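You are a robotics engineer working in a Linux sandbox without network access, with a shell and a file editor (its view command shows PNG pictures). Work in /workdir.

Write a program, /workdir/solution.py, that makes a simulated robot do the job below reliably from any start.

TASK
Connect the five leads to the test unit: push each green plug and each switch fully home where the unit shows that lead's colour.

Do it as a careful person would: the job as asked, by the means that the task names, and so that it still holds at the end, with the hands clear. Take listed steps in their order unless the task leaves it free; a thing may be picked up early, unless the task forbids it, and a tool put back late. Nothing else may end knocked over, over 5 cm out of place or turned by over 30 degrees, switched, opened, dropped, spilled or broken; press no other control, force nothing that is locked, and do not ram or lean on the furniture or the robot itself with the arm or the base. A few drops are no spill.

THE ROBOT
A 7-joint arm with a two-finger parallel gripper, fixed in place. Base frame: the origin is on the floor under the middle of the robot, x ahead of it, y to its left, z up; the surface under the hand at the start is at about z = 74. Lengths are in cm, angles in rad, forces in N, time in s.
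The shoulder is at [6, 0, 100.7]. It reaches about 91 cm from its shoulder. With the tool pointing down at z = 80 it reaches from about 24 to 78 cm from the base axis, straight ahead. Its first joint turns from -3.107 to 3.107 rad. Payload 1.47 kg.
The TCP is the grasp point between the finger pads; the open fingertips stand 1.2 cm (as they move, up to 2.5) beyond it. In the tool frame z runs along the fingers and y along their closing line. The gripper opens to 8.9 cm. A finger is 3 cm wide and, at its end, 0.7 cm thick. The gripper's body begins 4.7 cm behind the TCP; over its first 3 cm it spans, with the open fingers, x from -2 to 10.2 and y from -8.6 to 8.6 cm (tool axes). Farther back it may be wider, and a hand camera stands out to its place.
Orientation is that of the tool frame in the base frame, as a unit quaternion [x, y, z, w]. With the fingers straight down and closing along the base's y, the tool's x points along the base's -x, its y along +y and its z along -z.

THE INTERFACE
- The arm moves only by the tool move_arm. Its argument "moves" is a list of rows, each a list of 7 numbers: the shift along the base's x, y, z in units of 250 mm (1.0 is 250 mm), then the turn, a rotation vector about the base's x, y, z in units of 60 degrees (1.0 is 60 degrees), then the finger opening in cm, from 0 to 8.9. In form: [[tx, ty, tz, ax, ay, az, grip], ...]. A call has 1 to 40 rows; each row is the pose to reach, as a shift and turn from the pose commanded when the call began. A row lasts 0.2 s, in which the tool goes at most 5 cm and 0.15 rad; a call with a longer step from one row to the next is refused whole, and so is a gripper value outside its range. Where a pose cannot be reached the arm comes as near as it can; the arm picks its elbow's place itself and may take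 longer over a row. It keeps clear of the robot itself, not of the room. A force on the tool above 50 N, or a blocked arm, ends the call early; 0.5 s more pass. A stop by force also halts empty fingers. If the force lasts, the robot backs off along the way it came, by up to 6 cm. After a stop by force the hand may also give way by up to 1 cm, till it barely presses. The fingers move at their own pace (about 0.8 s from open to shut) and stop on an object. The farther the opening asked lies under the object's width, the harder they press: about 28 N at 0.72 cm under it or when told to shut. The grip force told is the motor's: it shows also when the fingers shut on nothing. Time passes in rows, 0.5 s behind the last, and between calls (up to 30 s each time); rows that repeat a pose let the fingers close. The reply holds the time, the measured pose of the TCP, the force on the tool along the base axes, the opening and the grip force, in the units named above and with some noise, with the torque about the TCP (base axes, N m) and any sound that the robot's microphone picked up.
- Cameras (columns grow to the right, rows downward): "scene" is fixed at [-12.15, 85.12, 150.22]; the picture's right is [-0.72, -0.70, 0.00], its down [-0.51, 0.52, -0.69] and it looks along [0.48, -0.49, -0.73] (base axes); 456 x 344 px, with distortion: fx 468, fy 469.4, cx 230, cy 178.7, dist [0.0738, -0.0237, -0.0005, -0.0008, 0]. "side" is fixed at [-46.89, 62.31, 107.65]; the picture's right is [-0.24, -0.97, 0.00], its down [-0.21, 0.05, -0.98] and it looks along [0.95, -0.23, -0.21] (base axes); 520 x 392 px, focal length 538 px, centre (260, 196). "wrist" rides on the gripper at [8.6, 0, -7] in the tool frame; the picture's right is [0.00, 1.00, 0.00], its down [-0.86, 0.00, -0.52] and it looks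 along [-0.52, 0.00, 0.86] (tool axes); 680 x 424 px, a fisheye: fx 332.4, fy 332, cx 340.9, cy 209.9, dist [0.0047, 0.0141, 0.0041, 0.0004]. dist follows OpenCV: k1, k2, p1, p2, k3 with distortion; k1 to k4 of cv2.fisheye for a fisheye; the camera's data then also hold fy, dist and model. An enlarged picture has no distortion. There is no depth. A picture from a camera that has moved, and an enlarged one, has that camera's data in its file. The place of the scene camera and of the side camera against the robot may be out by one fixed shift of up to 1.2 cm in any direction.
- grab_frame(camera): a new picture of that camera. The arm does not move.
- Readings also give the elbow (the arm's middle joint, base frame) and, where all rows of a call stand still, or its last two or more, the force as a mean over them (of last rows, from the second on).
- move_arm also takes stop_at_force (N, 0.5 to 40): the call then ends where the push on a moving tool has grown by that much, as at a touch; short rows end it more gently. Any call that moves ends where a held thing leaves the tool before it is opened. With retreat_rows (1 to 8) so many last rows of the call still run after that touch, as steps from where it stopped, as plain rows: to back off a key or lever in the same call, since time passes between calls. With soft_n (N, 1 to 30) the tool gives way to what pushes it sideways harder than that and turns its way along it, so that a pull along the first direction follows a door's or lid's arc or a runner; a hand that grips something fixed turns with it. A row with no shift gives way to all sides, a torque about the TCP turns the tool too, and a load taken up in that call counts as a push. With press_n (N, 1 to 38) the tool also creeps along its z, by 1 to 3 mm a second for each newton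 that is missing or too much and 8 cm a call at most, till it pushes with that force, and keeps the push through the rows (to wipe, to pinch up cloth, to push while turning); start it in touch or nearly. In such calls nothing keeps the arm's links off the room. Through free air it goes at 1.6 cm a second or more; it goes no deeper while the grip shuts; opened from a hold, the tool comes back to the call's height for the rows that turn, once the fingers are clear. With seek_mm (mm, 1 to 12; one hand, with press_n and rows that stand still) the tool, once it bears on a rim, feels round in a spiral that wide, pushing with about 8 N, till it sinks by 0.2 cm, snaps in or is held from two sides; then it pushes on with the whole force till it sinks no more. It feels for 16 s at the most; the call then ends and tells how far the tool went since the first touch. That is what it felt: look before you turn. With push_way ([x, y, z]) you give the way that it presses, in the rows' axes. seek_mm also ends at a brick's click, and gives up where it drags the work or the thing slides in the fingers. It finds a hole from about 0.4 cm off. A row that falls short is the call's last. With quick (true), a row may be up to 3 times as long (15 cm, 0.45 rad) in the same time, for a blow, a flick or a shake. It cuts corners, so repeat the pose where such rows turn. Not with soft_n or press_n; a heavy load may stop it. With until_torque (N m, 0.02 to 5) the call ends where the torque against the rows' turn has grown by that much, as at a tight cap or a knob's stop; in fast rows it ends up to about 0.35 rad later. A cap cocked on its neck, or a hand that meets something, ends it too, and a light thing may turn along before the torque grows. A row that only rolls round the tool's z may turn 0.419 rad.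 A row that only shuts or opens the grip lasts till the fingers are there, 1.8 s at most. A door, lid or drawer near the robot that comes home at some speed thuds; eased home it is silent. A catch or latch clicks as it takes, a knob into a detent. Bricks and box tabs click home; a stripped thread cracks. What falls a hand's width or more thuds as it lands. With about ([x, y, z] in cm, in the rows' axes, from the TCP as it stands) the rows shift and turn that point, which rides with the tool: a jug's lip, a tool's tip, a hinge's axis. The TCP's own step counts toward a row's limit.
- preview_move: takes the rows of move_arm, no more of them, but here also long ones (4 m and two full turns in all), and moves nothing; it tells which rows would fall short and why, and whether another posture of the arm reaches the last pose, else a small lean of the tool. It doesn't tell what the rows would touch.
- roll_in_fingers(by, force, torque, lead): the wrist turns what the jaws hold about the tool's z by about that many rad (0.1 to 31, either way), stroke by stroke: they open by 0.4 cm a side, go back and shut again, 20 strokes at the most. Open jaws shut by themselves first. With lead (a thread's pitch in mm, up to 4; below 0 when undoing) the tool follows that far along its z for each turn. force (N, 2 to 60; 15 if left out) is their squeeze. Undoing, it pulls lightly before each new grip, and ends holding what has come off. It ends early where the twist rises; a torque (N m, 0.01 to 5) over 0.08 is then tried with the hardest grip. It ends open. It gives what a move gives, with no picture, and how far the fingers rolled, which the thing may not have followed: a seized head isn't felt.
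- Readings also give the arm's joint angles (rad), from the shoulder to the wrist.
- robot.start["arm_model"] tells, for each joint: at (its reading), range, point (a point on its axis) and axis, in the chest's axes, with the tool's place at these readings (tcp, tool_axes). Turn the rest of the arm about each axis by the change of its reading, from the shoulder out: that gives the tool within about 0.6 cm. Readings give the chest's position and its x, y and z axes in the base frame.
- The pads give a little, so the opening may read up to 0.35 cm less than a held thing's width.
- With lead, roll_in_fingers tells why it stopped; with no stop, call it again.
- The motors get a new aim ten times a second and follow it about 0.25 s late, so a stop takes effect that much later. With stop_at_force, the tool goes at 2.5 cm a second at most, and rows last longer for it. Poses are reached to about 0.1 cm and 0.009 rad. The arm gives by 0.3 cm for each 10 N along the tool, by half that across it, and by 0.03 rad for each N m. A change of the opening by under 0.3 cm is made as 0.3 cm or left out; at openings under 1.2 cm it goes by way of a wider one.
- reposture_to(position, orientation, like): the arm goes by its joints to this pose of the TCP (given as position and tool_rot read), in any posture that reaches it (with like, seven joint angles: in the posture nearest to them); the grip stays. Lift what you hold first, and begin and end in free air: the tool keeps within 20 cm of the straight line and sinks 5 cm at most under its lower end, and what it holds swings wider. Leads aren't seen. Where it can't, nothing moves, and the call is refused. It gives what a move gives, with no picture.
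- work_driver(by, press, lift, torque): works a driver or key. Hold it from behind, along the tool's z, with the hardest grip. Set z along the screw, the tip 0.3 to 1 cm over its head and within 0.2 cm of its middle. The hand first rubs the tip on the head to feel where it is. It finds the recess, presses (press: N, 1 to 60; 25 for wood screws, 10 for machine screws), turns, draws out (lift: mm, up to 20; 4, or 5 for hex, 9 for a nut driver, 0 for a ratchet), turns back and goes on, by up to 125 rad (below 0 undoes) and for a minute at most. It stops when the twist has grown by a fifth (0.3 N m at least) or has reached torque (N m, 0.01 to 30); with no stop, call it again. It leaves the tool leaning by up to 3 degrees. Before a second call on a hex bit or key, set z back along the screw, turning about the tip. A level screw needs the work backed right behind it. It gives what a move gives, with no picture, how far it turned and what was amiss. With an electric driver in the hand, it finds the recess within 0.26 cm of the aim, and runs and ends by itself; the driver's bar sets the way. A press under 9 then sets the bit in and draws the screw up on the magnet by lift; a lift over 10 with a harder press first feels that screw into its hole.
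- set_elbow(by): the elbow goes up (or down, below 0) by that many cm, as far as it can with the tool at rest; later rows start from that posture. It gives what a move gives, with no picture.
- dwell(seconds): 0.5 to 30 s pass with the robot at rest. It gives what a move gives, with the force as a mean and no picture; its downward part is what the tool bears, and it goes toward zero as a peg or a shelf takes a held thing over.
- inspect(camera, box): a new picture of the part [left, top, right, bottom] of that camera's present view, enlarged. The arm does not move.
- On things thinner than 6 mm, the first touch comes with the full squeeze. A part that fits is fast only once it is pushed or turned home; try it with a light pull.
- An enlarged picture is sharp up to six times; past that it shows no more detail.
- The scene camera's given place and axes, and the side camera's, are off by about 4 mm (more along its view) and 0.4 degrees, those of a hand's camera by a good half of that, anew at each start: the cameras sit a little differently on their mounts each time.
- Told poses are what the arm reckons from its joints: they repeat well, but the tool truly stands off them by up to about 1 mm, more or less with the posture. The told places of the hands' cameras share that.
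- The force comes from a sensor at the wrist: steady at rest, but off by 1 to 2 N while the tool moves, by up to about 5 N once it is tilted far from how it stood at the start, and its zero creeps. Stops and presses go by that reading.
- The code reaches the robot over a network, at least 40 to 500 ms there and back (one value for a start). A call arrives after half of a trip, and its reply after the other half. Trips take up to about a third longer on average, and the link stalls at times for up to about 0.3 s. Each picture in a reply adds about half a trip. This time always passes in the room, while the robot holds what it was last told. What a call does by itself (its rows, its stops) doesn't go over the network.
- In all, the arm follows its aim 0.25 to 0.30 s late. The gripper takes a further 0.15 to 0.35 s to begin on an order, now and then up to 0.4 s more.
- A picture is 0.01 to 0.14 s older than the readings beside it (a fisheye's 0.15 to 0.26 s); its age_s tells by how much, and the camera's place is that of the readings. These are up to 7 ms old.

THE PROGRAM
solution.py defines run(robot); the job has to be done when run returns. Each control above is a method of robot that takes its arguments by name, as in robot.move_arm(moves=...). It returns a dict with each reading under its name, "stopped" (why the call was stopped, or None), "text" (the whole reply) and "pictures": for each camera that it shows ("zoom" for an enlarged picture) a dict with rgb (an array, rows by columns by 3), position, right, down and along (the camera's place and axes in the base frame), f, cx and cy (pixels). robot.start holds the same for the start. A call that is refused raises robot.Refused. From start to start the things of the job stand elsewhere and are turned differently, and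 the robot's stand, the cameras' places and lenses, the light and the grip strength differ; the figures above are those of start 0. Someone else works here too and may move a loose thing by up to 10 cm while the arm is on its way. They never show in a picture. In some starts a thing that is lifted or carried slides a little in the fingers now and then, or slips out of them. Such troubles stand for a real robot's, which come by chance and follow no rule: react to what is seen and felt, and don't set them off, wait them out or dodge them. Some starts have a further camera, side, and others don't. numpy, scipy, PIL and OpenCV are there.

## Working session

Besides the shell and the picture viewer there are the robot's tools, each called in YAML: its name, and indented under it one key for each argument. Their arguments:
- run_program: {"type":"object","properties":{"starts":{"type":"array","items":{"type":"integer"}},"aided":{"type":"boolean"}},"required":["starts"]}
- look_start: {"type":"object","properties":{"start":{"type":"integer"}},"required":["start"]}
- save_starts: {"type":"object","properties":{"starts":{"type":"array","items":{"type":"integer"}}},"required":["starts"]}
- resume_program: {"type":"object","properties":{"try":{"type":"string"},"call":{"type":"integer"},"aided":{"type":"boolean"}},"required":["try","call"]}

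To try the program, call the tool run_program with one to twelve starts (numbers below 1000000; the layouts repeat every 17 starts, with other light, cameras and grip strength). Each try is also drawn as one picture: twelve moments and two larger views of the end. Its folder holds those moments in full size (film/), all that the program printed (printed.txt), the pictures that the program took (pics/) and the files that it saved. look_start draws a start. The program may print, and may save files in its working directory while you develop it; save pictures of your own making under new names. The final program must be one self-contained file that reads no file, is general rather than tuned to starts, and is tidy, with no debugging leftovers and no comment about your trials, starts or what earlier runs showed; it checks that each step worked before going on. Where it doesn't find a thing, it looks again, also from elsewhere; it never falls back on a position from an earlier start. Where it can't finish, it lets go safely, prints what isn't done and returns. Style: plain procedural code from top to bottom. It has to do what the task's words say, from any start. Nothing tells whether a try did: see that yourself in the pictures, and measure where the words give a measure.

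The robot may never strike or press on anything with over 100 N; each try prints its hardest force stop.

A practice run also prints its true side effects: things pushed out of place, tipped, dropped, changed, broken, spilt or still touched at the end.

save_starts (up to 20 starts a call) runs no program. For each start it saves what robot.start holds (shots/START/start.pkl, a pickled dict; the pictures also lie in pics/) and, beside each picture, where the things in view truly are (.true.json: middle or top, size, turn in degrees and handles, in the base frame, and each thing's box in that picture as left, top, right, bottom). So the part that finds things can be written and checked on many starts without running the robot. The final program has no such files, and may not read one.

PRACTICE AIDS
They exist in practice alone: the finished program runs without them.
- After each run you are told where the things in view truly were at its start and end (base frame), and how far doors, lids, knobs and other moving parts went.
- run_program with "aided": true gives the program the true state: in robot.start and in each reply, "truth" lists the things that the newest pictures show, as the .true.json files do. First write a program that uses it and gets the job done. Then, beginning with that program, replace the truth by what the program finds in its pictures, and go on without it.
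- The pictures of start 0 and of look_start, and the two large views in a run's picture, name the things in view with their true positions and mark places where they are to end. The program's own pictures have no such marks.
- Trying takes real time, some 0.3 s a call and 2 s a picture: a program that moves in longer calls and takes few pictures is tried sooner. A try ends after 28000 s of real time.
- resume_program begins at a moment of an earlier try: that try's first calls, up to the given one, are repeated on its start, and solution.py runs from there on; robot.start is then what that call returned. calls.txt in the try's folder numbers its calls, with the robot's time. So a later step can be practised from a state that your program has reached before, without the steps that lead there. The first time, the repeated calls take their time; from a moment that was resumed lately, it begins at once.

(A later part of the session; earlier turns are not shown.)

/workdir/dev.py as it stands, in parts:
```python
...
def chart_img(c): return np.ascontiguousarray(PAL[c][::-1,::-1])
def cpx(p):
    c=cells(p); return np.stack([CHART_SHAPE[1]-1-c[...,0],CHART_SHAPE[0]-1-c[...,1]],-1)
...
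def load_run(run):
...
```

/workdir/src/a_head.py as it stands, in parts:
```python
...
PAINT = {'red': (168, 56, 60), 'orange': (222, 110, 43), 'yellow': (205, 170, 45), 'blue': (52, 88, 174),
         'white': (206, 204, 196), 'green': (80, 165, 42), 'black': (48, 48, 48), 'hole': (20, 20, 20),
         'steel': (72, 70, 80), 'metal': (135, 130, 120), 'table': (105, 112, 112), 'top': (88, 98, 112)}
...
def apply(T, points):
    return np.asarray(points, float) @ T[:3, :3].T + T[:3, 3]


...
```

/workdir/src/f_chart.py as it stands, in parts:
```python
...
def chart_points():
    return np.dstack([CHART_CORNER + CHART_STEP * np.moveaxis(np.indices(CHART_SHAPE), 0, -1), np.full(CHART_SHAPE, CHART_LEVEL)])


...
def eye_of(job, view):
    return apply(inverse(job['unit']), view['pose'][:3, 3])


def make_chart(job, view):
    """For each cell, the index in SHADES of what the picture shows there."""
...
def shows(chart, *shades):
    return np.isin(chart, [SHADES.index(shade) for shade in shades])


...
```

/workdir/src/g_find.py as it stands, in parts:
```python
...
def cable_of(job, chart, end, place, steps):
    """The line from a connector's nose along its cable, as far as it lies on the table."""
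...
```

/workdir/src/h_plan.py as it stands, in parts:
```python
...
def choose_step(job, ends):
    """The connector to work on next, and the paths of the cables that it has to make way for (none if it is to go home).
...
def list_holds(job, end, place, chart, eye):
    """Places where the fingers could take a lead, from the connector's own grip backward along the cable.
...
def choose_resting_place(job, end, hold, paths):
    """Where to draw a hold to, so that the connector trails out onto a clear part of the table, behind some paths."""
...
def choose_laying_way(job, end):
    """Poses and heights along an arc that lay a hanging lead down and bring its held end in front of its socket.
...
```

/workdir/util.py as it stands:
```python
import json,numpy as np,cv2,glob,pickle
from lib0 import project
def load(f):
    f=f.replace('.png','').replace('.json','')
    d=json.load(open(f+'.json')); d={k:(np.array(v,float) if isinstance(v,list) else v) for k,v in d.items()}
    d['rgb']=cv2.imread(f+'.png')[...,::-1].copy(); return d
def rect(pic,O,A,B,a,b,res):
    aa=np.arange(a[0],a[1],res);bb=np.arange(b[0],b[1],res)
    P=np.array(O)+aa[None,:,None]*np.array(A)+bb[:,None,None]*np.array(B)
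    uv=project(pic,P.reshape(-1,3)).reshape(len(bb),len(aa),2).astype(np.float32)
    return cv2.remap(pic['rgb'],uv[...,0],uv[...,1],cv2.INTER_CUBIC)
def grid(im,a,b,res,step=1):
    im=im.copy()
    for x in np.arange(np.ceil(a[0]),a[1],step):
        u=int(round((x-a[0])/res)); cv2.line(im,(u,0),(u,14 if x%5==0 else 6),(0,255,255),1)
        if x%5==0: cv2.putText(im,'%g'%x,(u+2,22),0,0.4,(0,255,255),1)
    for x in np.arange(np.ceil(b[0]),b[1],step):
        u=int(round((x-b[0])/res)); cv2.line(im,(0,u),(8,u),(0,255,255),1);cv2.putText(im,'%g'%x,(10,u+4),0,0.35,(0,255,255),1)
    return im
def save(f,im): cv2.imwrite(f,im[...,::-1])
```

```bash
cd /workdir; cat >> dev.py <<'E'
def merged(job,views):
    eyes=np.array([eye_of(job,v) for v in views]); charts=[make_chart(job,v) for v in views]
    d=[np.linalg.norm(chart_points()-e,axis=-1)+1000*shows(c,'unseen') for c,e in zip(charts,eyes)]
    return np.choose(np.argmin(d,0),charts)
def set_state(job,o):
    job.update(loose=dict(o[3]),depths=dict(o[4]),chart=merged(job,o[2]),shoulder=np.array([6,0,100.7]),snapped=set(o[4]))
    job.setdefault('hooked',set()); job['failed holds']=collections.defaultdict(list)
    job['cables']={e:cable_of(job,job['chart'],e,P,44) for e,P in job['loose'].items()}
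def line(im,p,c,closed=False): cv2.polylines(im,[np.round(cpx(np.asarray(p))).astype(np.int32)],closed,c,1,cv2.LINE_AA)
def box(im,P,c,w=2): line(im,apply(P,[(-1.5,-w,0),(1.5,-w,0),(2.2,0,0),(1.5,w,0),(-1.5,w,0)]),c,True)
def sheet(ims,cols=2,f='tmp/a.png'):
    while len(ims)%cols: ims.append(ims[0]*0)
    cv2.imwrite(f,np.vstack([np.hstack(ims[i:i+cols]) for i in range(0,len(ims),cols)])[...,::-1])
E
cat > t_k.py <<'E'
exec(open('dev.py').read())
ims=[]
for run in sys.argv[1:]:
    job,out=load_run('runs/'+run); o=out[0]; set_state(job,o); im=chart_img(job['chart'])
    t=time.time(); end,paths=choose_step(job,list(job['loose'])); t1=time.time()
    v=min(o[2],key=lambda v:np.linalg.norm(eye_of(job,v)-job['loose'][end][:3,3]))
    holds=list_holds(job,end,job['loose'][end],make_chart(job,v),eye_of(job,v)); h=min(holds,key=lambda h:h['cost']); t2=time.time()
    g=choose_resting_place(job,end,h,paths); t3=time.time()
    box(im,h['pose'],(255,0,255)); box(im,g,(0,255,255))
    for p in paths: line(im,p,(0,0,0))
    if job['hooked']:
        c=sorted(next(iter(job['hooked'])))[0]
        way=choose_laying_way(job,('plug',c))
        for P,_ in way: box(im,P,PAINT[c],1)
        line(im,apply(way[0][0],[(-7,0,0),(-3,0,0)]),(255,255,255))
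    print(run,end,h['behind'],h['clutter'],np.diff([t,t1,t2,t3,time.time()]))
    ims.append(im[50:,30:-30])
sheet(ims)
E
python3 t_k.py 015_start8 015_start9 015_start1 015_start13 015_start16 015_start4
```

```text
    order rbyow 9.975 Wp 5 Bp 6 Ws 9 Op 15 Os 13 hooked yb
015_start8 ('plug', 'orange') 3.6 0.0 [0.441 0.43  0.415 0.769]
    order rbyow 11.190000000000001 Op 10 Ws 6 Bp 6 Os 9 hooked bo
015_start9 ('plug', 'orange') 3.6 0.0 [0.466 0.525 0.414 0.787]
    order rbyow 11.415 Os 7 Bp 7 Wp 2 Op 11 Ws 10 hooked ro
015_start1 ('plug', 'orange') 3.6 0.0 [0.484 0.473 0.398 0.795]
    order rbyow 8.895 Bp 5 Ws 8 Op 14 Os 12 hooked rw
015_start13 ('plug', 'orange') 3.6 0.0 [0.436 0.432 0.418 0.797]
    order wrbyo 13.610000000000001 Bp 14 Rs 12 Os 14 Op 12 Bs 5 hooked yb rw
015_start16 ('plug', 'blue') 3.6 0.0 [0.435 0.423 0.38  0.759]
    order owrby 8.97 Yp 11 Ys 3 Bs 14 Bp 14 hooked rw
015_start4 ('switch', 'blue') 3.25 0.0 [0.443 0.452 0.42  0.759]
```

View /workdir/tmp/a.png

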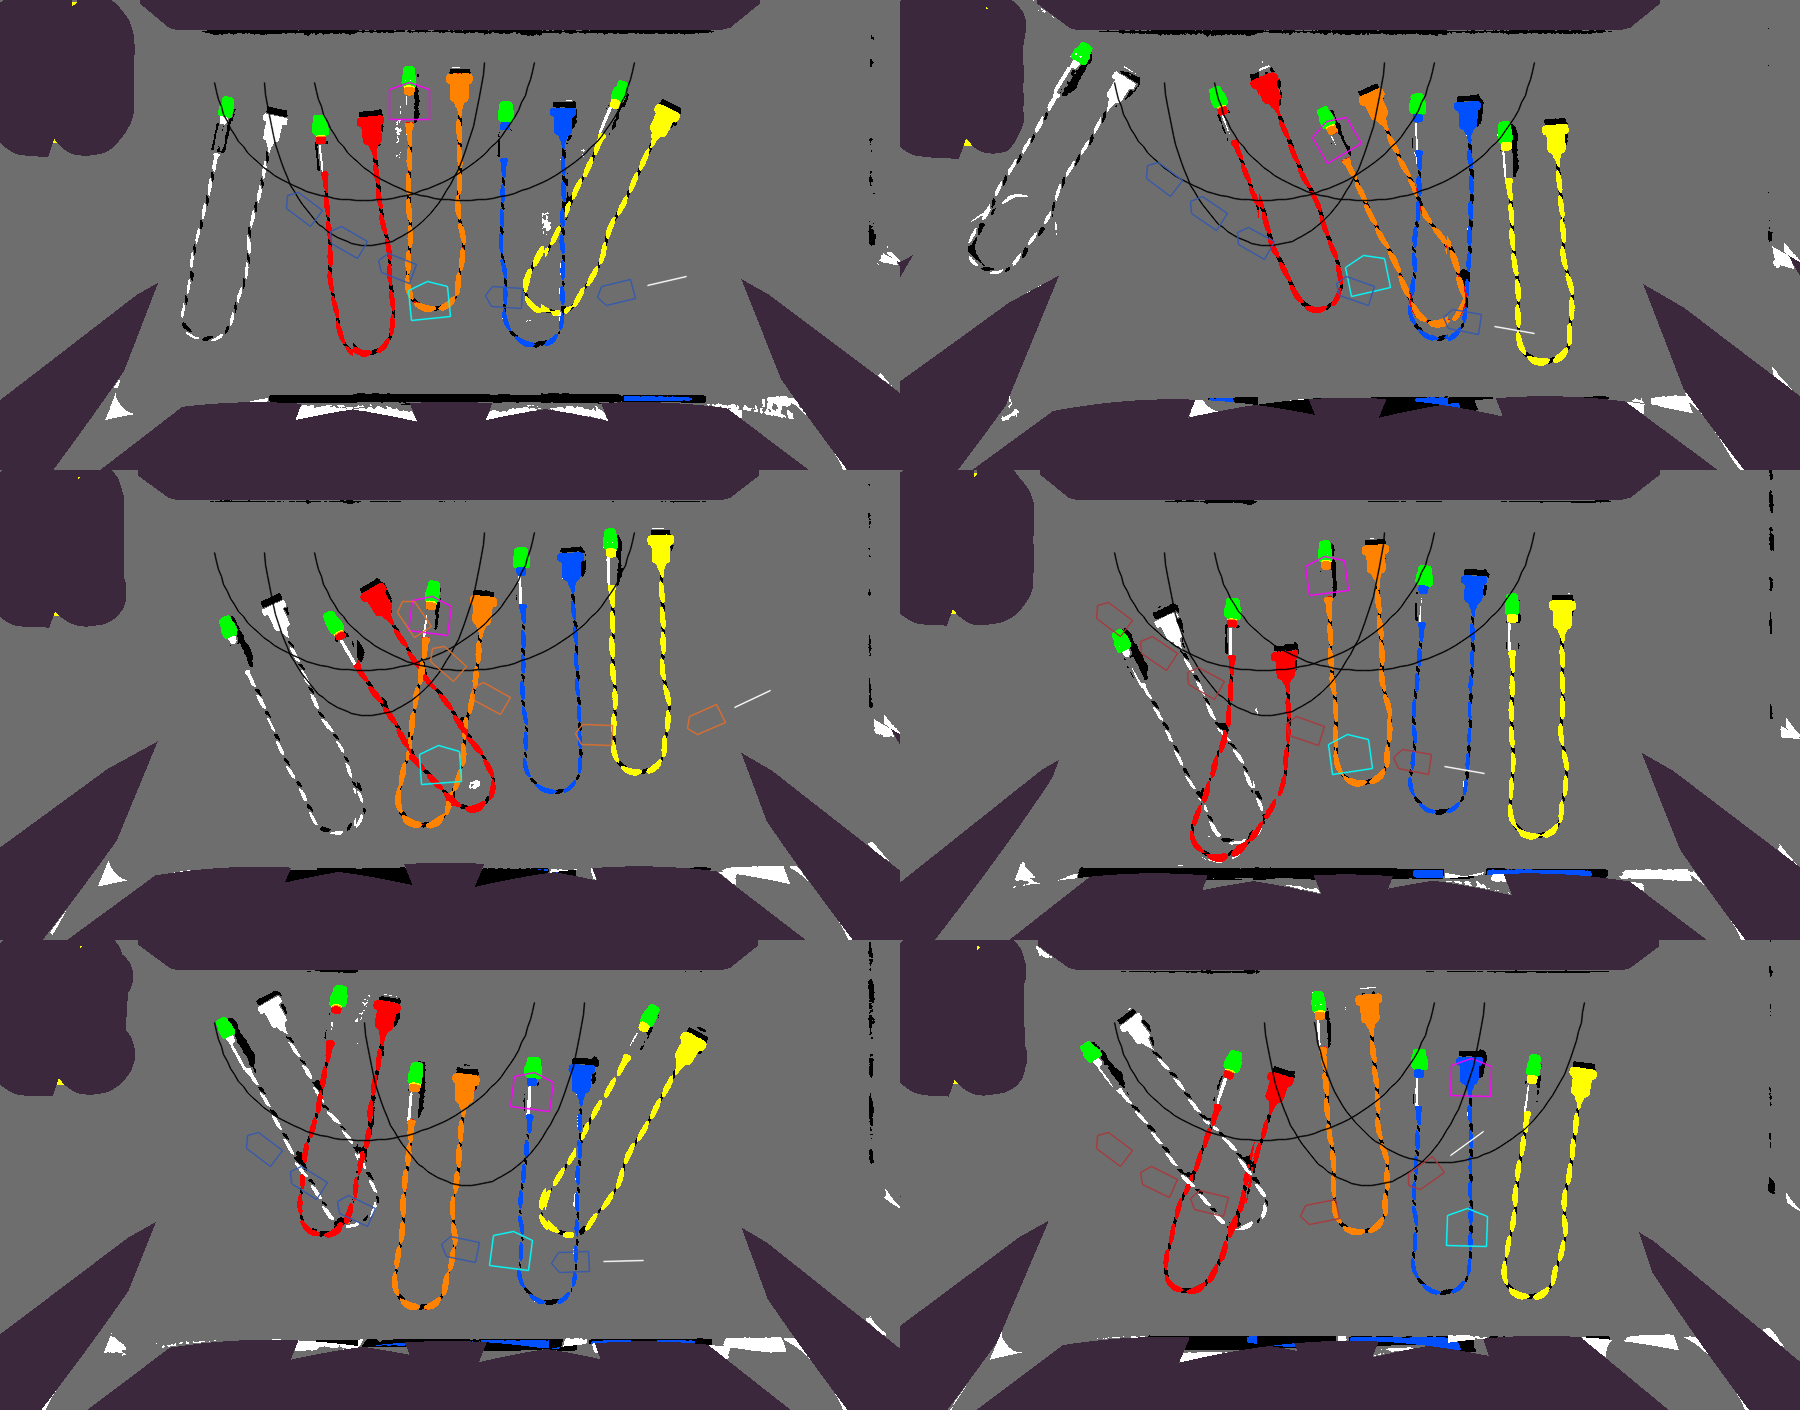

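run_program:
  starts: [34,35,38,41,42,43,44,45,46,47,49,50]

```text
start 34: the program ran to its end; ended at 1000 s after 577 calls; force stops 0; side effects: none; picture: runs/016_start34/film.png
truly, at the start (base frame, cm): white test lead middle [18.6, 58.1, 74.3]; white lead plug middle [26.5, 67.7, 74.7], turned -51.0 degrees; white lead switch middle [30.4, 64.5, 74.5], turned -51.0 degrees; red test lead middle [22.3, 44.9, 74.3]; red lead plug middle [30.1, 54.7, 74.7], turned -51.0 degrees; red lead switch middle [34.1, 51.5, 74.5], turned -51.0 degrees; orange test lead middle [38.2, 38.0, 74.3]; orange lead plug middle [42.2, 49.8, 74.7], turned -31.0 degrees; orange lead switch middle [47.0, 48.1, 74.5], turned -31.0 degrees; blue test lead middle [36.4, 30.9, 74.3]; blue lead plug middle [44.3, 40.5, 74.7], turned -48.0 degrees; blue lead switch middle [48.1, 37.5, 74.5], turned -51.0 degrees; yellow test lead middle [45.1, 23.9, 74.3]; yellow lead plug middle [55.2, 31.2, 74.7], turned -66.0 degrees; yellow lead switch middle [58.2, 27.1, 74.5], turned -66.0 degrees; yellow tray middle [17.0, 77.1, 75.2], turned -45.0 degrees
truly, at the end (base frame, cm): white test lead middle [39.8, 42.2, 75.9]; white lead plug middle [39.8, 57.5, 78.0], turned -45.0 degrees; white lead switch middle [56.1, 42.7, 78.0], turned -46.0 degrees; red test lead middle [34.7, 50.5, 76.2]; red lead plug middle [29.3, 68.1, 78.0], turned -44.0 degrees; red lead switch middle [52.6, 46.3, 78.0], turned -45.0 degrees; orange test lead middle [46.0, 37.5, 75.8]; orange lead plug middle [43.4, 54.0, 78.0], turned -45.0 degrees; orange lead switch middle [63.2, 35.7, 78.0], turned -45.0 degrees; blue test lead middle [33.0, 49.0, 75.9]; blue lead plug middle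 [32.8, 64.6, 78.0], turned -45.0 degrees; blue lead switch middle [49.1, 49.8, 78.0], turned -46.0 degrees; yellow test lead middle [41.5, 43.6, 76.6]; yellow lead plug middle [36.3, 61.0, 78.0], turned -44.0 degrees; yellow lead switch middle [59.7, 39.2, 78.0], turned -45.0 degrees; yellow tray middle [17.0, 77.1, 75.2], turned -45.0 degrees
not home: []

start 35: the program ran to its end; ended at 1354 s after 711 calls; force stops 0; side effects: none; picture: runs/016_start35/film.png
truly, at the start (base frame, cm): white test lead middle [36.4, 8.0, 74.3]; white lead plug middle [46.5, 15.3, 74.7], turned -66.0 degrees; white lead switch middle [49.5, 11.2, 74.5], turned -66.0 degrees; red test lead middle [38.4, -4.0, 74.5]; red lead plug middle [47.1, 4.7, 74.7], turned -60.0 degrees; red lead switch middle [51.1, 1.3, 74.5], turned -60.0 degrees; orange test lead middle [37.4, -4.8, 74.3]; orange lead plug middle [49.9, -4.0, 74.7], turned -98.0 degrees; orange lead switch middle [50.1, -9.3, 74.5], turned -95.0 degrees; blue test lead middle [41.1, -16.2, 74.3]; blue lead plug middle [53.2, -13.2, 74.7], turned -88.0 degrees; blue lead switch middle [54.4, -18.1, 74.5], turned -88.0 degrees; yellow test lead middle [42.8, -25.1, 74.3]; yellow lead plug middle [55.0, -22.2, 74.7], turned -89.0 degrees; yellow lead switch middle [56.2, -27.1, 74.5], turned -89.0 degrees; yellow tray middle [56.5, 32.5, 75.2], turned -90.0 degrees
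truly, at the end (base frame, cm): white test lead middle [48.0, -8.5, 75.9]; white lead plug middle [58.8, 2.5, 78.0], turned -90.0 degrees; white lead switch middle [59.9, -19.4, 78.0], turned -91.0 degrees; red test lead middle [50.3, 1.4, 76.1]; red lead plug middle [58.8, 17.5, 78.0], turned -89.0 degrees; red lead switch middle [59.9, -14.5, 78.0], turned -90.0 degrees; orange test lead middle [49.0, -15.9, 75.8]; orange lead plug middle [58.8, -2.5, 78.0], turned -90.0 degrees; orange lead switch middle [59.9, -29.5, 78.0], turned -90.0 degrees; blue test lead middle [48.1, 1.7, 75.9]; blue lead plug middle [58.8, 12.5, 78.0], turned -90.0 degrees; blue lead switch middle [59.9, -9.5, 78.0], turned -90.0 degrees; yellow test lead middle [50.2, -8.5, 76.6]; yellow lead plug middle [58.8, 7.5, 78.0], turned -90.0 degrees; yellow lead switch middle [59.9, -24.5, 78.0], turned -90.0 degrees; yellow tray middle [56.5, 32.5, 75.2], turned -90.0 degrees
not home: []

start 38: the program ran to its end; ended at 1165 s after 617 calls; force stops 0; side effects: none; picture: runs/016_start38/film.png
truly, at the start (base frame, cm): white test lead middle [31.1, 36.9, 74.4]; white lead plug middle [30.1, 49.3, 74.7], turned -7.0 degrees; white lead switch middle [35.2, 49.7, 74.5], turned -7.0 degrees; red test lead middle [28.2, 31.9, 74.3]; red lead plug middle [37.9, 39.7, 74.7], turned -63.0 degrees; red lead switch middle [41.1, 35.7, 74.5], turned -63.0 degrees; orange test lead middle [42.9, 26.2, 74.3]; orange lead plug middle [48.7, 37.2, 74.7], turned -40.0 degrees; orange lead switch middle [53.2, 34.8, 74.5], turned -40.0 degrees; blue test lead middle [44.8, 15.8, 74.3]; blue lead plug middle [51.6, 26.2, 74.7], turned -45.0 degrees; blue lead switch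 middle [55.9, 23.4, 74.5], turned -45.0 degrees; yellow test lead middle [51.1, 8.4, 74.3]; yellow lead plug middle [59.2, 17.9, 74.7], turned -53.0 degrees; yellow lead switch middle [63.1, 14.5, 74.5], turned -53.0 degrees
truly, at the end (base frame, cm): white test lead middle [46.9, 28.1, 75.8]; white lead plug middle [46.9, 43.4, 78.0], turned -45.0 degrees; white lead switch middle [63.2, 28.6, 78.0], turned -46.0 degrees; red test lead middle [31.4, 43.4, 76.5]; red lead plug middle [36.3, 54.0, 78.1], turned -45.0 degrees; red lead switch middle [29.1, 52.8, 75.6], turned 67.0 degrees; orange test lead middle [53.0, 23.3, 75.9]; orange lead plug middle [50.5, 39.8, 78.0], turned -44.0 degrees; orange lead switch middle [70.3, 21.5, 78.0], turned -45.0 degrees; blue test lead middle [39.9, 35.1, 75.9]; blue lead plug middle [39.8, 50.4, 78.0], turned -45.0 degrees; blue lead switch middle [56.1, 35.6, 78.0], turned -46.0 degrees; yellow test lead middle [48.6, 29.4, 76.6]; yellow lead plug middle [43.4, 46.9, 78.0], turned -44.0 degrees; yellow lead switch middle [66.8, 25.0, 78.0], turned -45.0 degrees
not home: ["the red lead's switch"]

start 41: the program ran to its end; ended at 994 s after 581 calls; force stops 0; side effects: none; picture: runs/016_start41/film.png
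truly, at the start (base frame, cm): white test lead middle [34.9, 19.5, 74.3]; white lead plug middle [47.3, 20.7, 74.7], turned -96.0 degrees; white lead switch middle [47.8, 15.7, 74.5], turned -96.0 degrees; red test lead middle [40.9, 7.6, 74.3]; red lead plug middle [52.7, 11.5, 74.7], turned -84.0 degrees; red lead switch middle [54.3, 6.6, 74.5], turned -84.0 degrees; orange test lead middle [42.0, 0.5, 74.3]; orange lead plug middle [54.3, 2.6, 74.7], turned -92.0 degrees; orange lead switch middle [55.2, -2.4, 74.5], turned -92.0 degrees; blue test lead middle [36.6, -13.9, 74.3]; blue lead plug middle [47.7, -7.7, 74.7], turned -73.0 degrees; blue lead switch middle [49.9, -12.3, 74.5], turned -73.0 degrees; yellow test lead middle [30.7, -16.3, 74.3]; yellow lead plug middle [42.3, -11.8, 74.7], turned -89.0 degrees; yellow lead switch middle [44.3, -17.5, 74.5], turned -81.0 degrees
truly, at the end (base frame, cm): white test lead middle [48.0, -3.6, 76.1]; white lead plug middle [58.8, 7.5, 78.0], turned -90.0 degrees; white lead switch middle [59.9, -14.4, 78.1], turned -91.0 degrees; red test lead middle [50.3, 6.3, 76.0]; red lead plug middle [58.8, 22.5, 78.0], turned -90.0 degrees; red lead switch middle [59.9, -9.5, 78.0], turned -90.0 degrees; orange test lead middle [49.0, -11.0, 75.9]; orange lead plug middle [58.8, 2.5, 78.0], turned -90.0 degrees; orange lead switch middle [59.9, -24.5, 78.0], turned -90.0 degrees; blue test lead middle [48.0, 6.6, 75.8]; blue lead plug middle [58.8, 17.5, 78.0], turned -90.0 degrees; blue lead switch middle [59.9, -4.5, 78.0], turned -90.0 degrees; yellow test lead middle [50.3, -3.6, 76.2]; yellow lead plug middle [58.8, 12.5, 78.0], turned -89.0 degrees; yellow lead switch middle [59.9, -19.5, 78.0], turned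 -90.0 degrees
not home: []

start 42: the program ran to its end; ended at 1421 s after 764 calls; force stops 0; side effects: none; picture: runs/016_start42/film.png
truly, at the start (base frame, cm): white test lead middle [33.8, 26.6, 74.3]; white lead plug middle [46.3, 26.6, 74.7], turned -102.0 degrees; white lead switch middle [46.3, 21.5, 74.5], turned -102.0 degrees; red test lead middle [32.6, 12.8, 74.3]; red lead plug middle [44.4, 16.7, 74.7], turned -84.0 degrees; red lead switch middle [46.0, 11.8, 74.5], turned -84.0 degrees; orange test lead middle [37.0, 5.3, 74.3]; orange lead plug middle [49.2, 8.0, 74.7], turned -90.0 degrees; orange lead switch middle [50.3, 3.0, 74.5], turned -90.0 degrees; blue test lead middle [33.6, -4.6, 74.4]; blue lead plug middle [45.7, -1.6, 74.7], turned -91.0 degrees; blue lead switch middle [47.0, -7.3, 74.7], turned -91.0 degrees; yellow test lead middle [35.9, -9.6, 74.3]; yellow lead plug middle [48.0, -12.3, 74.7], turned -112.0 degrees; yellow lead switch middle [47.0, -17.4, 74.5], turned -115.0 degrees
truly, at the end (base frame, cm): white test lead middle [43.0, 1.3, 76.0]; white lead plug middle [53.8, 12.5, 78.0], turned -90.0 degrees; white lead switch middle [54.9, -9.5, 78.0], turned -90.0 degrees; red test lead middle [45.4, 11.8, 75.8]; red lead plug middle [53.8, 27.5, 78.0], turned -89.0 degrees; red lead switch middle [54.9, -4.5, 78.0], turned -90.0 degrees; orange test lead middle [38.0, 0.2, 74.9]; orange lead plug middle [53.8, 7.5, 78.0], turned -90.0 degrees; orange lead switch middle [39.9, -17.3, 74.5], turned -154.0 degrees; blue test lead middle [43.1, 11.6, 75.7]; blue lead plug middle [53.8, 22.5, 78.0], turned -90.0 degrees; blue lead switch middle [54.9, 0.6, 78.0], turned -91.0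 degrees; yellow test lead middle [45.3, 1.4, 76.1]; yellow lead plug middle [53.8, 17.5, 78.0], turned -89.0 degrees; yellow lead switch middle [54.9, -14.5, 78.0], turned -90.0 degrees
not home: ["the orange lead's switch"]

start 43: the program ran to its end; ended at 1214 s after 657 calls; force stops 0; side effects: none; picture: runs/016_start43/film.png
truly, at the start (base frame, cm): white test lead middle [10.1, 60.8, 74.3]; white lead plug middle [21.4, 66.3, 74.7], turned -76.0 degrees; white lead switch middle [23.6, 61.6, 74.5], turned -76.0 degrees; red test lead middle [26.3, 40.0, 74.3]; red lead plug middle [28.9, 52.2, 74.7], turned -24.0 degrees; red lead switch middle [33.9, 51.2, 74.5], turned -24.0 degrees; orange test lead middle [33.6, 30.7, 74.4]; orange lead plug middle [35.3, 43.1, 74.7], turned -20.0 degrees; orange lead switch middle [40.4, 42.4, 74.5], turned -21.0 degrees; blue test lead middle [35.1, 27.5, 74.3]; blue lead plug middle [42.0, 37.9, 74.7], turned -43.0 degrees; blue lead switch middle [46.2, 35.1, 74.5], turned -43.0 degrees; yellow test lead middle [40.3, 18.8, 74.3]; yellow lead plug middle [46.3, 29.7, 74.7], turned -41.0 degrees; yellow lead switch middle [50.8, 27.2, 74.5], turned -41.0 degrees
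truly, at the end (base frame, cm): white test lead middle [36.4, 38.6, 76.0]; white lead plug middle [36.3, 54.0, 78.0], turned -45.0 degrees; white lead switch middle [52.6, 39.2, 78.0], turned -45.0 degrees; red test lead middle [31.0, 47.3, 75.9]; red lead plug middle [25.7, 64.6, 78.0], turned -45.0 degrees; red lead switch middle [49.1, 42.7, 78.0], turned -45.0 degrees; orange test lead middle [42.4, 33.9, 75.9]; orange lead plug middle [39.8, 50.4, 78.0], turned -45.0 degrees; orange lead switch middle [59.7, 32.1, 78.0], turned -45.0 degrees; blue test lead middle [29.5, 45.8, 75.4]; blue lead plug middle [29.2, 61.0, 78.0], turned -45.0 degrees; blue lead switch middle [45.5, 46.3, 78.0], turned -45.0 degrees; yellow test lead middle [38.1, 40.1, 76.1]; yellow lead plug middle [32.8, 57.5, 78.0], turned -44.0 degrees; yellow lead switch middle [56.2, 35.6, 78.0], turned -45.0 degrees; yellow tray middle [13.4, 73.5, 75.2], turned -45.0 degrees
not home: []

start 44: the program ran to its end; ended at 1770 s after 932 calls; force stops 0; side effects: none; picture: runs/016_start44/film.png
truly, at the start (base frame, cm): white test lead middle [21.0, 37.9, 74.3]; white lead plug middle [27.9, 48.3, 74.7], turned -46.0 degrees; white lead switch middle [32.2, 45.4, 74.5], turned -45.0 degrees; red test lead middle [31.3, 43.0, 74.3]; red lead plug middle [38.2, 53.7, 74.7], turned -44.0 degrees; red lead switch middle [41.8, 50.9, 74.5], turned -44.0 degrees; orange test lead middle [34.9, 31.3, 74.3]; orange lead plug middle [40.9, 42.3, 74.7], turned -40.0 degrees; orange lead switch middle [45.4, 39.9, 74.5], turned -41.0 degrees; blue test lead middle [36.9, 39.9, 74.4]; blue lead plug middle [46.1, 48.4, 74.7], turned -56.0 degrees; blue lead switch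 middle [49.5, 44.6, 74.5], turned -60.0 degrees; yellow test lead middle [59.9, 17.3, 74.3]; yellow lead plug middle [63.5, 29.2, 74.7], turned -29.0 degrees; yellow lead switch middle [68.4, 27.7, 74.5], turned -29.0 degrees
truly, at the end (base frame, cm): white test lead middle [43.4, 38.8, 75.9]; white lead plug middle [43.4, 54.0, 78.0], turned -45.0 degrees; white lead switch middle [59.7, 39.2, 78.0], turned -45.0 degrees; red test lead middle [38.2, 47.2, 75.9]; red lead plug middle [32.8, 64.6, 78.0], turned -44.0 degrees; red lead switch middle [56.1, 42.7, 78.0], turned -45.0 degrees; orange test lead middle [48.2, 24.9, 75.5]; orange lead plug middle [34.3, 36.4, 74.7], turned 6.0 degrees; orange lead switch middle [66.8, 32.1, 78.0], turned -45.0 degrees; blue test lead middle [36.4, 45.8, 75.6]; blue lead plug middle [36.3, 61.1, 78.0], turned -45.0 degrees; blue lead switch middle [52.6, 46.3, 78.0], turned -45.0 degrees; yellow test lead middle [45.2, 40.1, 76.1]; yellow lead plug middle [39.9, 57.5, 78.0], turned -44.0 degrees; yellow lead switch middle [63.2, 35.6, 78.0], turned -45.0 degrees; yellow tray middle [20.5, 73.5, 75.2], turned -45.0 degrees
not home: ["the orange lead's plug"]

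start 45: the program ran to its end; ended at 1095 s after 605 calls; force stops 0; side effects: none; picture: runs/016_start45/film.png
truly, at the start (base frame, cm): white test lead middle [42.5, 29.9, 74.3]; white lead plug middle [54.5, 26.6, 74.7], turned -117.0 degrees; white lead switch middle [53.1, 21.7, 74.5], turned -117.0 degrees; red test lead middle [41.8, 9.1, 74.3]; red lead plug middle [54.2, 10.5, 74.7], turned -95.0 degrees; red lead switch middle [54.8, 5.5, 74.5], turned -95.0 degrees; orange test lead middle [38.1, -5.9, 74.3]; orange lead plug middle [47.9, 0.8, 74.7], turned -67.0 degrees; orange lead switch middle [51.5, -2.4, 74.5], turned -73.0 degrees; blue test lead middle [40.1, -10.7, 74.3]; blue lead plug middle [52.7, -9.8, 74.7], turned -90.0 degrees; blue lead switch middle [52.7, -14.8, 74.5], turned -95.0 degrees; yellow test lead middle [42.0, -22.4, 74.3]; yellow lead plug middle [54.0, -19.1, 74.7], turned -87.0 degrees; yellow lead switch middle [55.4, -24.0, 74.5], turned -87.0 degrees; yellow tray middle [56.5, 37.5, 75.2], turned -90.0 degrees
truly, at the end (base frame, cm): white test lead middle [48.0, -3.4, 76.0]; white lead plug middle [58.8, 7.5, 78.0], turned -90.0 degrees; white lead switch middle [59.9, -14.5, 78.0], turned -91.0 degrees; red test lead middle [50.0, 5.8, 75.9]; red lead plug middle [58.8, 22.3, 77.9], turned -86.0 degrees; red lead switch middle [59.9, -9.4, 78.0], turned -92.0 degrees; orange test lead middle [49.0, -11.0, 75.9]; orange lead plug middle [58.8, 2.5, 78.0], turned -90.0 degrees; orange lead switch middle [59.9, -24.5, 78.0], turned -91.0 degrees; blue test lead middle [48.0, 6.4, 75.7]; blue lead plug middle [58.8, 17.5, 78.0], turned -89.0 degrees; blue lead switch middle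 [59.9, -4.5, 78.0], turned -91.0 degrees; yellow test lead middle [50.3, -3.6, 76.2]; yellow lead plug middle [58.8, 12.5, 78.0], turned -89.0 degrees; yellow lead switch middle [59.9, -19.5, 78.0], turned -90.0 degrees
not home: []

start 46: the program ran to its end; ended at 1274 s after 639 calls; force stops 0; side effects: none; picture: runs/016_start46/film.png
truly, at the start (base frame, cm): white test lead middle [29.5, 33.2, 74.3]; white lead plug middle [29.2, 45.6, 74.7], turned -12.0 degrees; white lead switch middle [34.3, 45.9, 74.5], turned -11.0 degrees; red test lead middle [30.9, 28.6, 74.4]; red lead plug middle [36.6, 39.9, 74.7], turned -38.0 degrees; red lead switch middle [41.0, 37.4, 74.5], turned -40.0 degrees; orange test lead middle [41.9, 25.2, 74.3]; orange lead plug middle [49.1, 35.4, 74.7], turned -47.0 degrees; orange lead switch middle [53.3, 32.5, 74.5], turned -47.0 degrees; blue test lead middle [51.4, 17.0, 74.3]; blue lead plug middle [55.8, 28.7, 74.7], turned -33.0 degrees; blue lead switch middle [60.6, 26.9, 74.5], turned -33.0 degrees; yellow test lead middle [57.7, 10.1, 74.3]; yellow lead plug middle [63.1, 21.3, 74.7], turned -37.0 degrees; yellow lead switch middle [67.7, 19.1, 74.5], turned -37.0 degrees
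truly, at the end (base frame, cm): white test lead middle [47.1, 28.0, 75.6]; white lead plug middle [46.9, 43.3, 77.9], turned -44.0 degrees; white lead switch middle [63.2, 28.6, 78.0], turned -45.0 degrees; red test lead middle [41.6, 36.6, 76.1]; red lead plug middle [36.3, 53.9, 78.0], turned -44.0 degrees; red lead switch middle [59.7, 32.1, 78.0], turned -45.0 degrees; orange test lead middle [52.9, 23.3, 76.0]; orange lead plug middle [50.5, 39.8, 78.0], turned -45.0 degrees; orange lead switch middle [70.3, 21.5, 78.0], turned -45.0 degrees; blue test lead middle [40.0, 35.0, 75.9]; blue lead plug middle [39.8, 50.4, 78.0], turned -45.0 degrees; blue lead switch middle [56.2, 35.6, 78.0], turned -45.0 degrees; yellow test lead middle [48.6, 29.5, 76.4]; yellow lead plug middle [43.4, 46.9, 78.0], turned -44.0 degrees; yellow lead switch middle [66.8, 25.0, 78.0], turned -45.0 degrees; yellow tray middle [24.0, 62.9, 75.2], turned -45.0 degrees
not home: []

start 47: the program ran to its end; ended at 1289 s after 612 calls; force stops 0; side effects: none; picture: runs/016_start47/film.png
truly, at the start (base frame, cm): white test lead middle [30.4, 8.1, 74.3]; white lead plug middle [40.1, 15.8, 74.7], turned -63.0 degrees; white lead switch middle [43.3, 11.9, 74.5], turned -64.0 degrees; red test lead middle [28.9, 4.6, 74.5]; red lead plug middle [43.1, 5.7, 74.7], turned -90.0 degrees; red lead switch middle [39.7, 0.4, 74.5], turned -86.0 degrees; orange test lead middle [36.8, -7.2, 74.3]; orange lead plug middle [48.8, -3.8, 74.7], turned -86.0 degrees; orange lead switch middle [50.2, -8.7, 74.5], turned -86.0 degrees; blue test lead middle [34.1, -15.5, 74.3]; blue lead plug middle [46.4, -13.4, 74.7], turned -93.0 degrees; blue lead switch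 middle [47.3, -18.4, 74.5], turned -93.0 degrees; yellow test lead middle [31.5, -25.0, 74.3]; yellow lead plug middle [43.6, -22.3, 74.7], turned -90.0 degrees; yellow lead switch middle [44.7, -27.3, 74.5], turned -90.0 degrees; yellow tray middle [51.5, 32.5, 75.2], turned -90.0 degrees
truly, at the end (base frame, cm): white test lead middle [43.0, -8.5, 75.9]; white lead plug middle [53.8, 2.5, 78.0], turned -90.0 degrees; white lead switch middle [54.9, -19.5, 78.0], turned -90.0 degrees; red test lead middle [45.4, 1.6, 75.9]; red lead plug middle [53.8, 17.5, 78.0], turned -89.0 degrees; red lead switch middle [54.9, -14.5, 78.0], turned -90.0 degrees; orange test lead middle [44.0, -16.0, 75.9]; orange lead plug middle [53.8, -2.5, 78.0], turned -90.0 degrees; orange lead switch middle [54.9, -29.5, 78.0], turned -90.0 degrees; blue test lead middle [43.1, 1.4, 75.7]; blue lead plug middle [53.8, 12.5, 78.0], turned -90.0 degrees; blue lead switch middle [54.9, -9.4, 78.0], turned -91.0 degrees; yellow test lead middle [45.3, -8.6, 76.2]; yellow lead plug middle [53.8, 7.5, 78.0], turned -90.0 degrees; yellow lead switch middle [54.9, -24.5, 78.0], turned -91.0 degrees; yellow tray middle [51.5, 32.5, 75.2], turned -90.0 degrees
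not home: []

start 49: the program ran to its end; ended at 1511 s after 663 calls; force stops 0; side effects: none; picture: runs/016_start49/film.png
truly, at the start (base frame, cm): white test lead middle [22.6, 48.0, 74.3]; white lead plug middle [21.9, 60.4, 74.7], turned -9.0 degrees; white lead switch middle [27.0, 60.7, 74.5], turned -9.0 degrees; red test lead middle [29.6, 43.6, 74.3]; red lead plug middle [33.9, 55.5, 74.7], turned -32.0 degrees; red lead switch middle [38.3, 53.5, 74.5], turned -30.0 degrees; orange test lead middle [30.7, 37.1, 74.3]; orange lead plug middle [38.0, 47.1, 74.7], turned -45.0 degrees; orange lead switch middle [42.1, 44.3, 74.5], turned -48.0 degrees; blue test lead middle [39.0, 31.0, 74.3]; blue lead plug middle [45.8, 42.2, 74.7], turned -41.0 degrees; blue lead switch middle [49.5, 38.6, 74.5], turned -41.0 degrees; yellow test lead middle [45.4, 26.3, 74.3]; yellow lead plug middle [56.1, 32.6, 74.7], turned -69.0 degrees; yellow lead switch middle [58.9, 28.4, 74.5], turned -70.0 degrees
truly, at the end (base frame, cm): white test lead middle [39.9, 42.1, 76.0]; white lead plug middle [39.8, 57.5, 78.0], turned -45.0 degrees; white lead switch middle [56.1, 42.7, 78.0], turned -46.0 degrees; red test lead middle [34.3, 51.1, 75.8]; red lead plug middle [29.3, 68.1, 78.0], turned -44.0 degrees; red lead switch middle [52.6, 46.3, 78.0], turned -45.0 degrees; orange test lead middle [45.9, 37.5, 76.0]; orange lead plug middle [43.4, 54.0, 78.0], turned -45.0 degrees; orange lead switch middle [63.2, 35.6, 78.0], turned -45.0 degrees; blue test lead middle [33.2, 48.9, 76.0]; blue lead plug middle [32.8, 64.5, 78.0], turned -44.0 degrees; blue lead switch middle [49.0, 49.8, 78.0], turned -46.0 degrees; yellow test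 lead middle [41.7, 43.8, 76.0]; yellow lead plug middle [36.3, 61.0, 78.0], turned -44.0 degrees; yellow lead switch middle [59.7, 39.2, 78.0], turned -45.0 degrees; yellow tray middle [17.0, 77.1, 75.2], turned -45.0 degrees
not home: []

start 50: the program ran to its end; ended at 1339 s after 734 calls; force stops 0; side effects: none; picture: runs/016_start50/film.png
truly, at the start (base frame, cm): white test lead middle [33.2, 43.3, 74.3]; white lead plug middle [34.0, 55.8, 74.7], turned -15.0 degrees; white lead switch middle [39.1, 55.5, 74.5], turned -15.0 degrees; red test lead middle [34.6, 41.7, 74.4]; red lead plug middle [43.1, 50.8, 74.7], turned -55.0 degrees; red lead switch middle [46.8, 47.3, 74.5], turned -55.0 degrees; orange test lead middle [35.6, 29.9, 74.3]; orange lead plug middle [43.3, 39.7, 74.7], turned -50.0 degrees; orange lead switch middle [47.3, 36.6, 74.5], turned -50.0 degrees; blue test lead middle [44.8, 21.7, 74.4]; blue lead plug middle [51.9, 31.8, 74.7], turned -49.0 degrees; blue lead switch middle [56.2, 29.0, 74.5], turned -48.0 degrees; yellow test lead middle [52.5, 22.1, 74.3]; yellow lead plug middle [63.5, 28.0, 74.7], turned -74.0 degrees; yellow lead switch middle [65.9, 23.5, 74.5], turned -74.0 degrees
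truly, at the end (base frame, cm): white test lead middle [46.9, 35.4, 75.5]; white lead plug middle [46.9, 50.4, 78.0], turned -45.0 degrees; white lead switch middle [63.2, 35.6, 78.0], turned -46.0 degrees; red test lead middle [41.7, 43.6, 76.0]; red lead plug middle [36.3, 61.0, 78.0], turned -44.0 degrees; red lead switch middle [59.7, 39.2, 78.0], turned -45.0 degrees; orange test lead middle [53.0, 30.4, 76.0]; orange lead plug middle [50.5, 46.9, 78.0], turned -44.0 degrees; orange lead switch middle [70.3, 28.5, 78.0], turned -44.0 degrees; blue test lead middle [39.9, 42.3, 75.8]; blue lead plug middle [39.8, 57.5, 78.0], turned -45.0 degrees; blue lead switch middle [56.1, 42.7, 78.0], turned -45.0 degrees; yellow test lead middle [48.6, 36.6, 76.3]; yellow lead plug middle [43.4, 54.0, 78.0], turned -44.0 degrees; yellow lead switch middle [66.8, 32.1, 78.0], turned -45.0 degrees; yellow tray middle [24.0, 70.0, 75.2], turned -45.0 degrees
not home: []
```

```bash
cd /workdir && ls && ls runs | tail -30 && wc -l src/*.py solution.py && cat build.sh
```

```text
__pycache__
ba.pkl
ba.py
ba2.py
build.sh
dev.py
dims.pkl
fing.py
fitlib.py
lib0.py
mont.py
pics
runs
shots
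solution.py
src
src_014
start0
t_all.py
t_c.py
t_cal.py
t_cal2.py
t_h.py
t_k.py
t_l.py
t_m.py
t_r.py
t_unit.py
t_v.py
t_x.py
tmp
top.py
tri.py
util.py
013_start19
013_start23
014_start17
014_start18
014_start20
014_start21
014_start22
014_start23
015_start1
015_start11
015_start12
015_start13
015_start16
015_start18
015_start21
015_start4
015_start8
015_start9
016_start34
016_start35
016_start38
016_start41
016_start42
016_start43
016_start44
016_start45
016_start46
016_start47
016_start49
016_start50
   103 src/a_head.py
    53 src/b_pics.py
   172 src/c_model.py
   175 src/c_param.py
    90 src/d_arm.py
   142 src/e_unit.py
   145 src/f_chart.py
   125 src/g_find.py
   197 src/h_plan.py
   220 src/i_act.py
    76 src/x_aided.py
    28 src/x_base.py
    56 src/x_dev.py
    62 src/x_ins.py
    38 src/x_peel.py
   106 src/x_run2.py
  1315 solution.py
  3103 total
#!/bin/bash
cd /workdir/src
for f in a_head b_pics c_model d_arm e_unit f_chart g_find h_plan i_act x_dev "$@"; do sed -e :a -e '/^\n*$/{$d;N;ba' -e '}' $f.py; echo; echo; done > ../solution.py
cd ..; python3 -m py_compile solution.py
```

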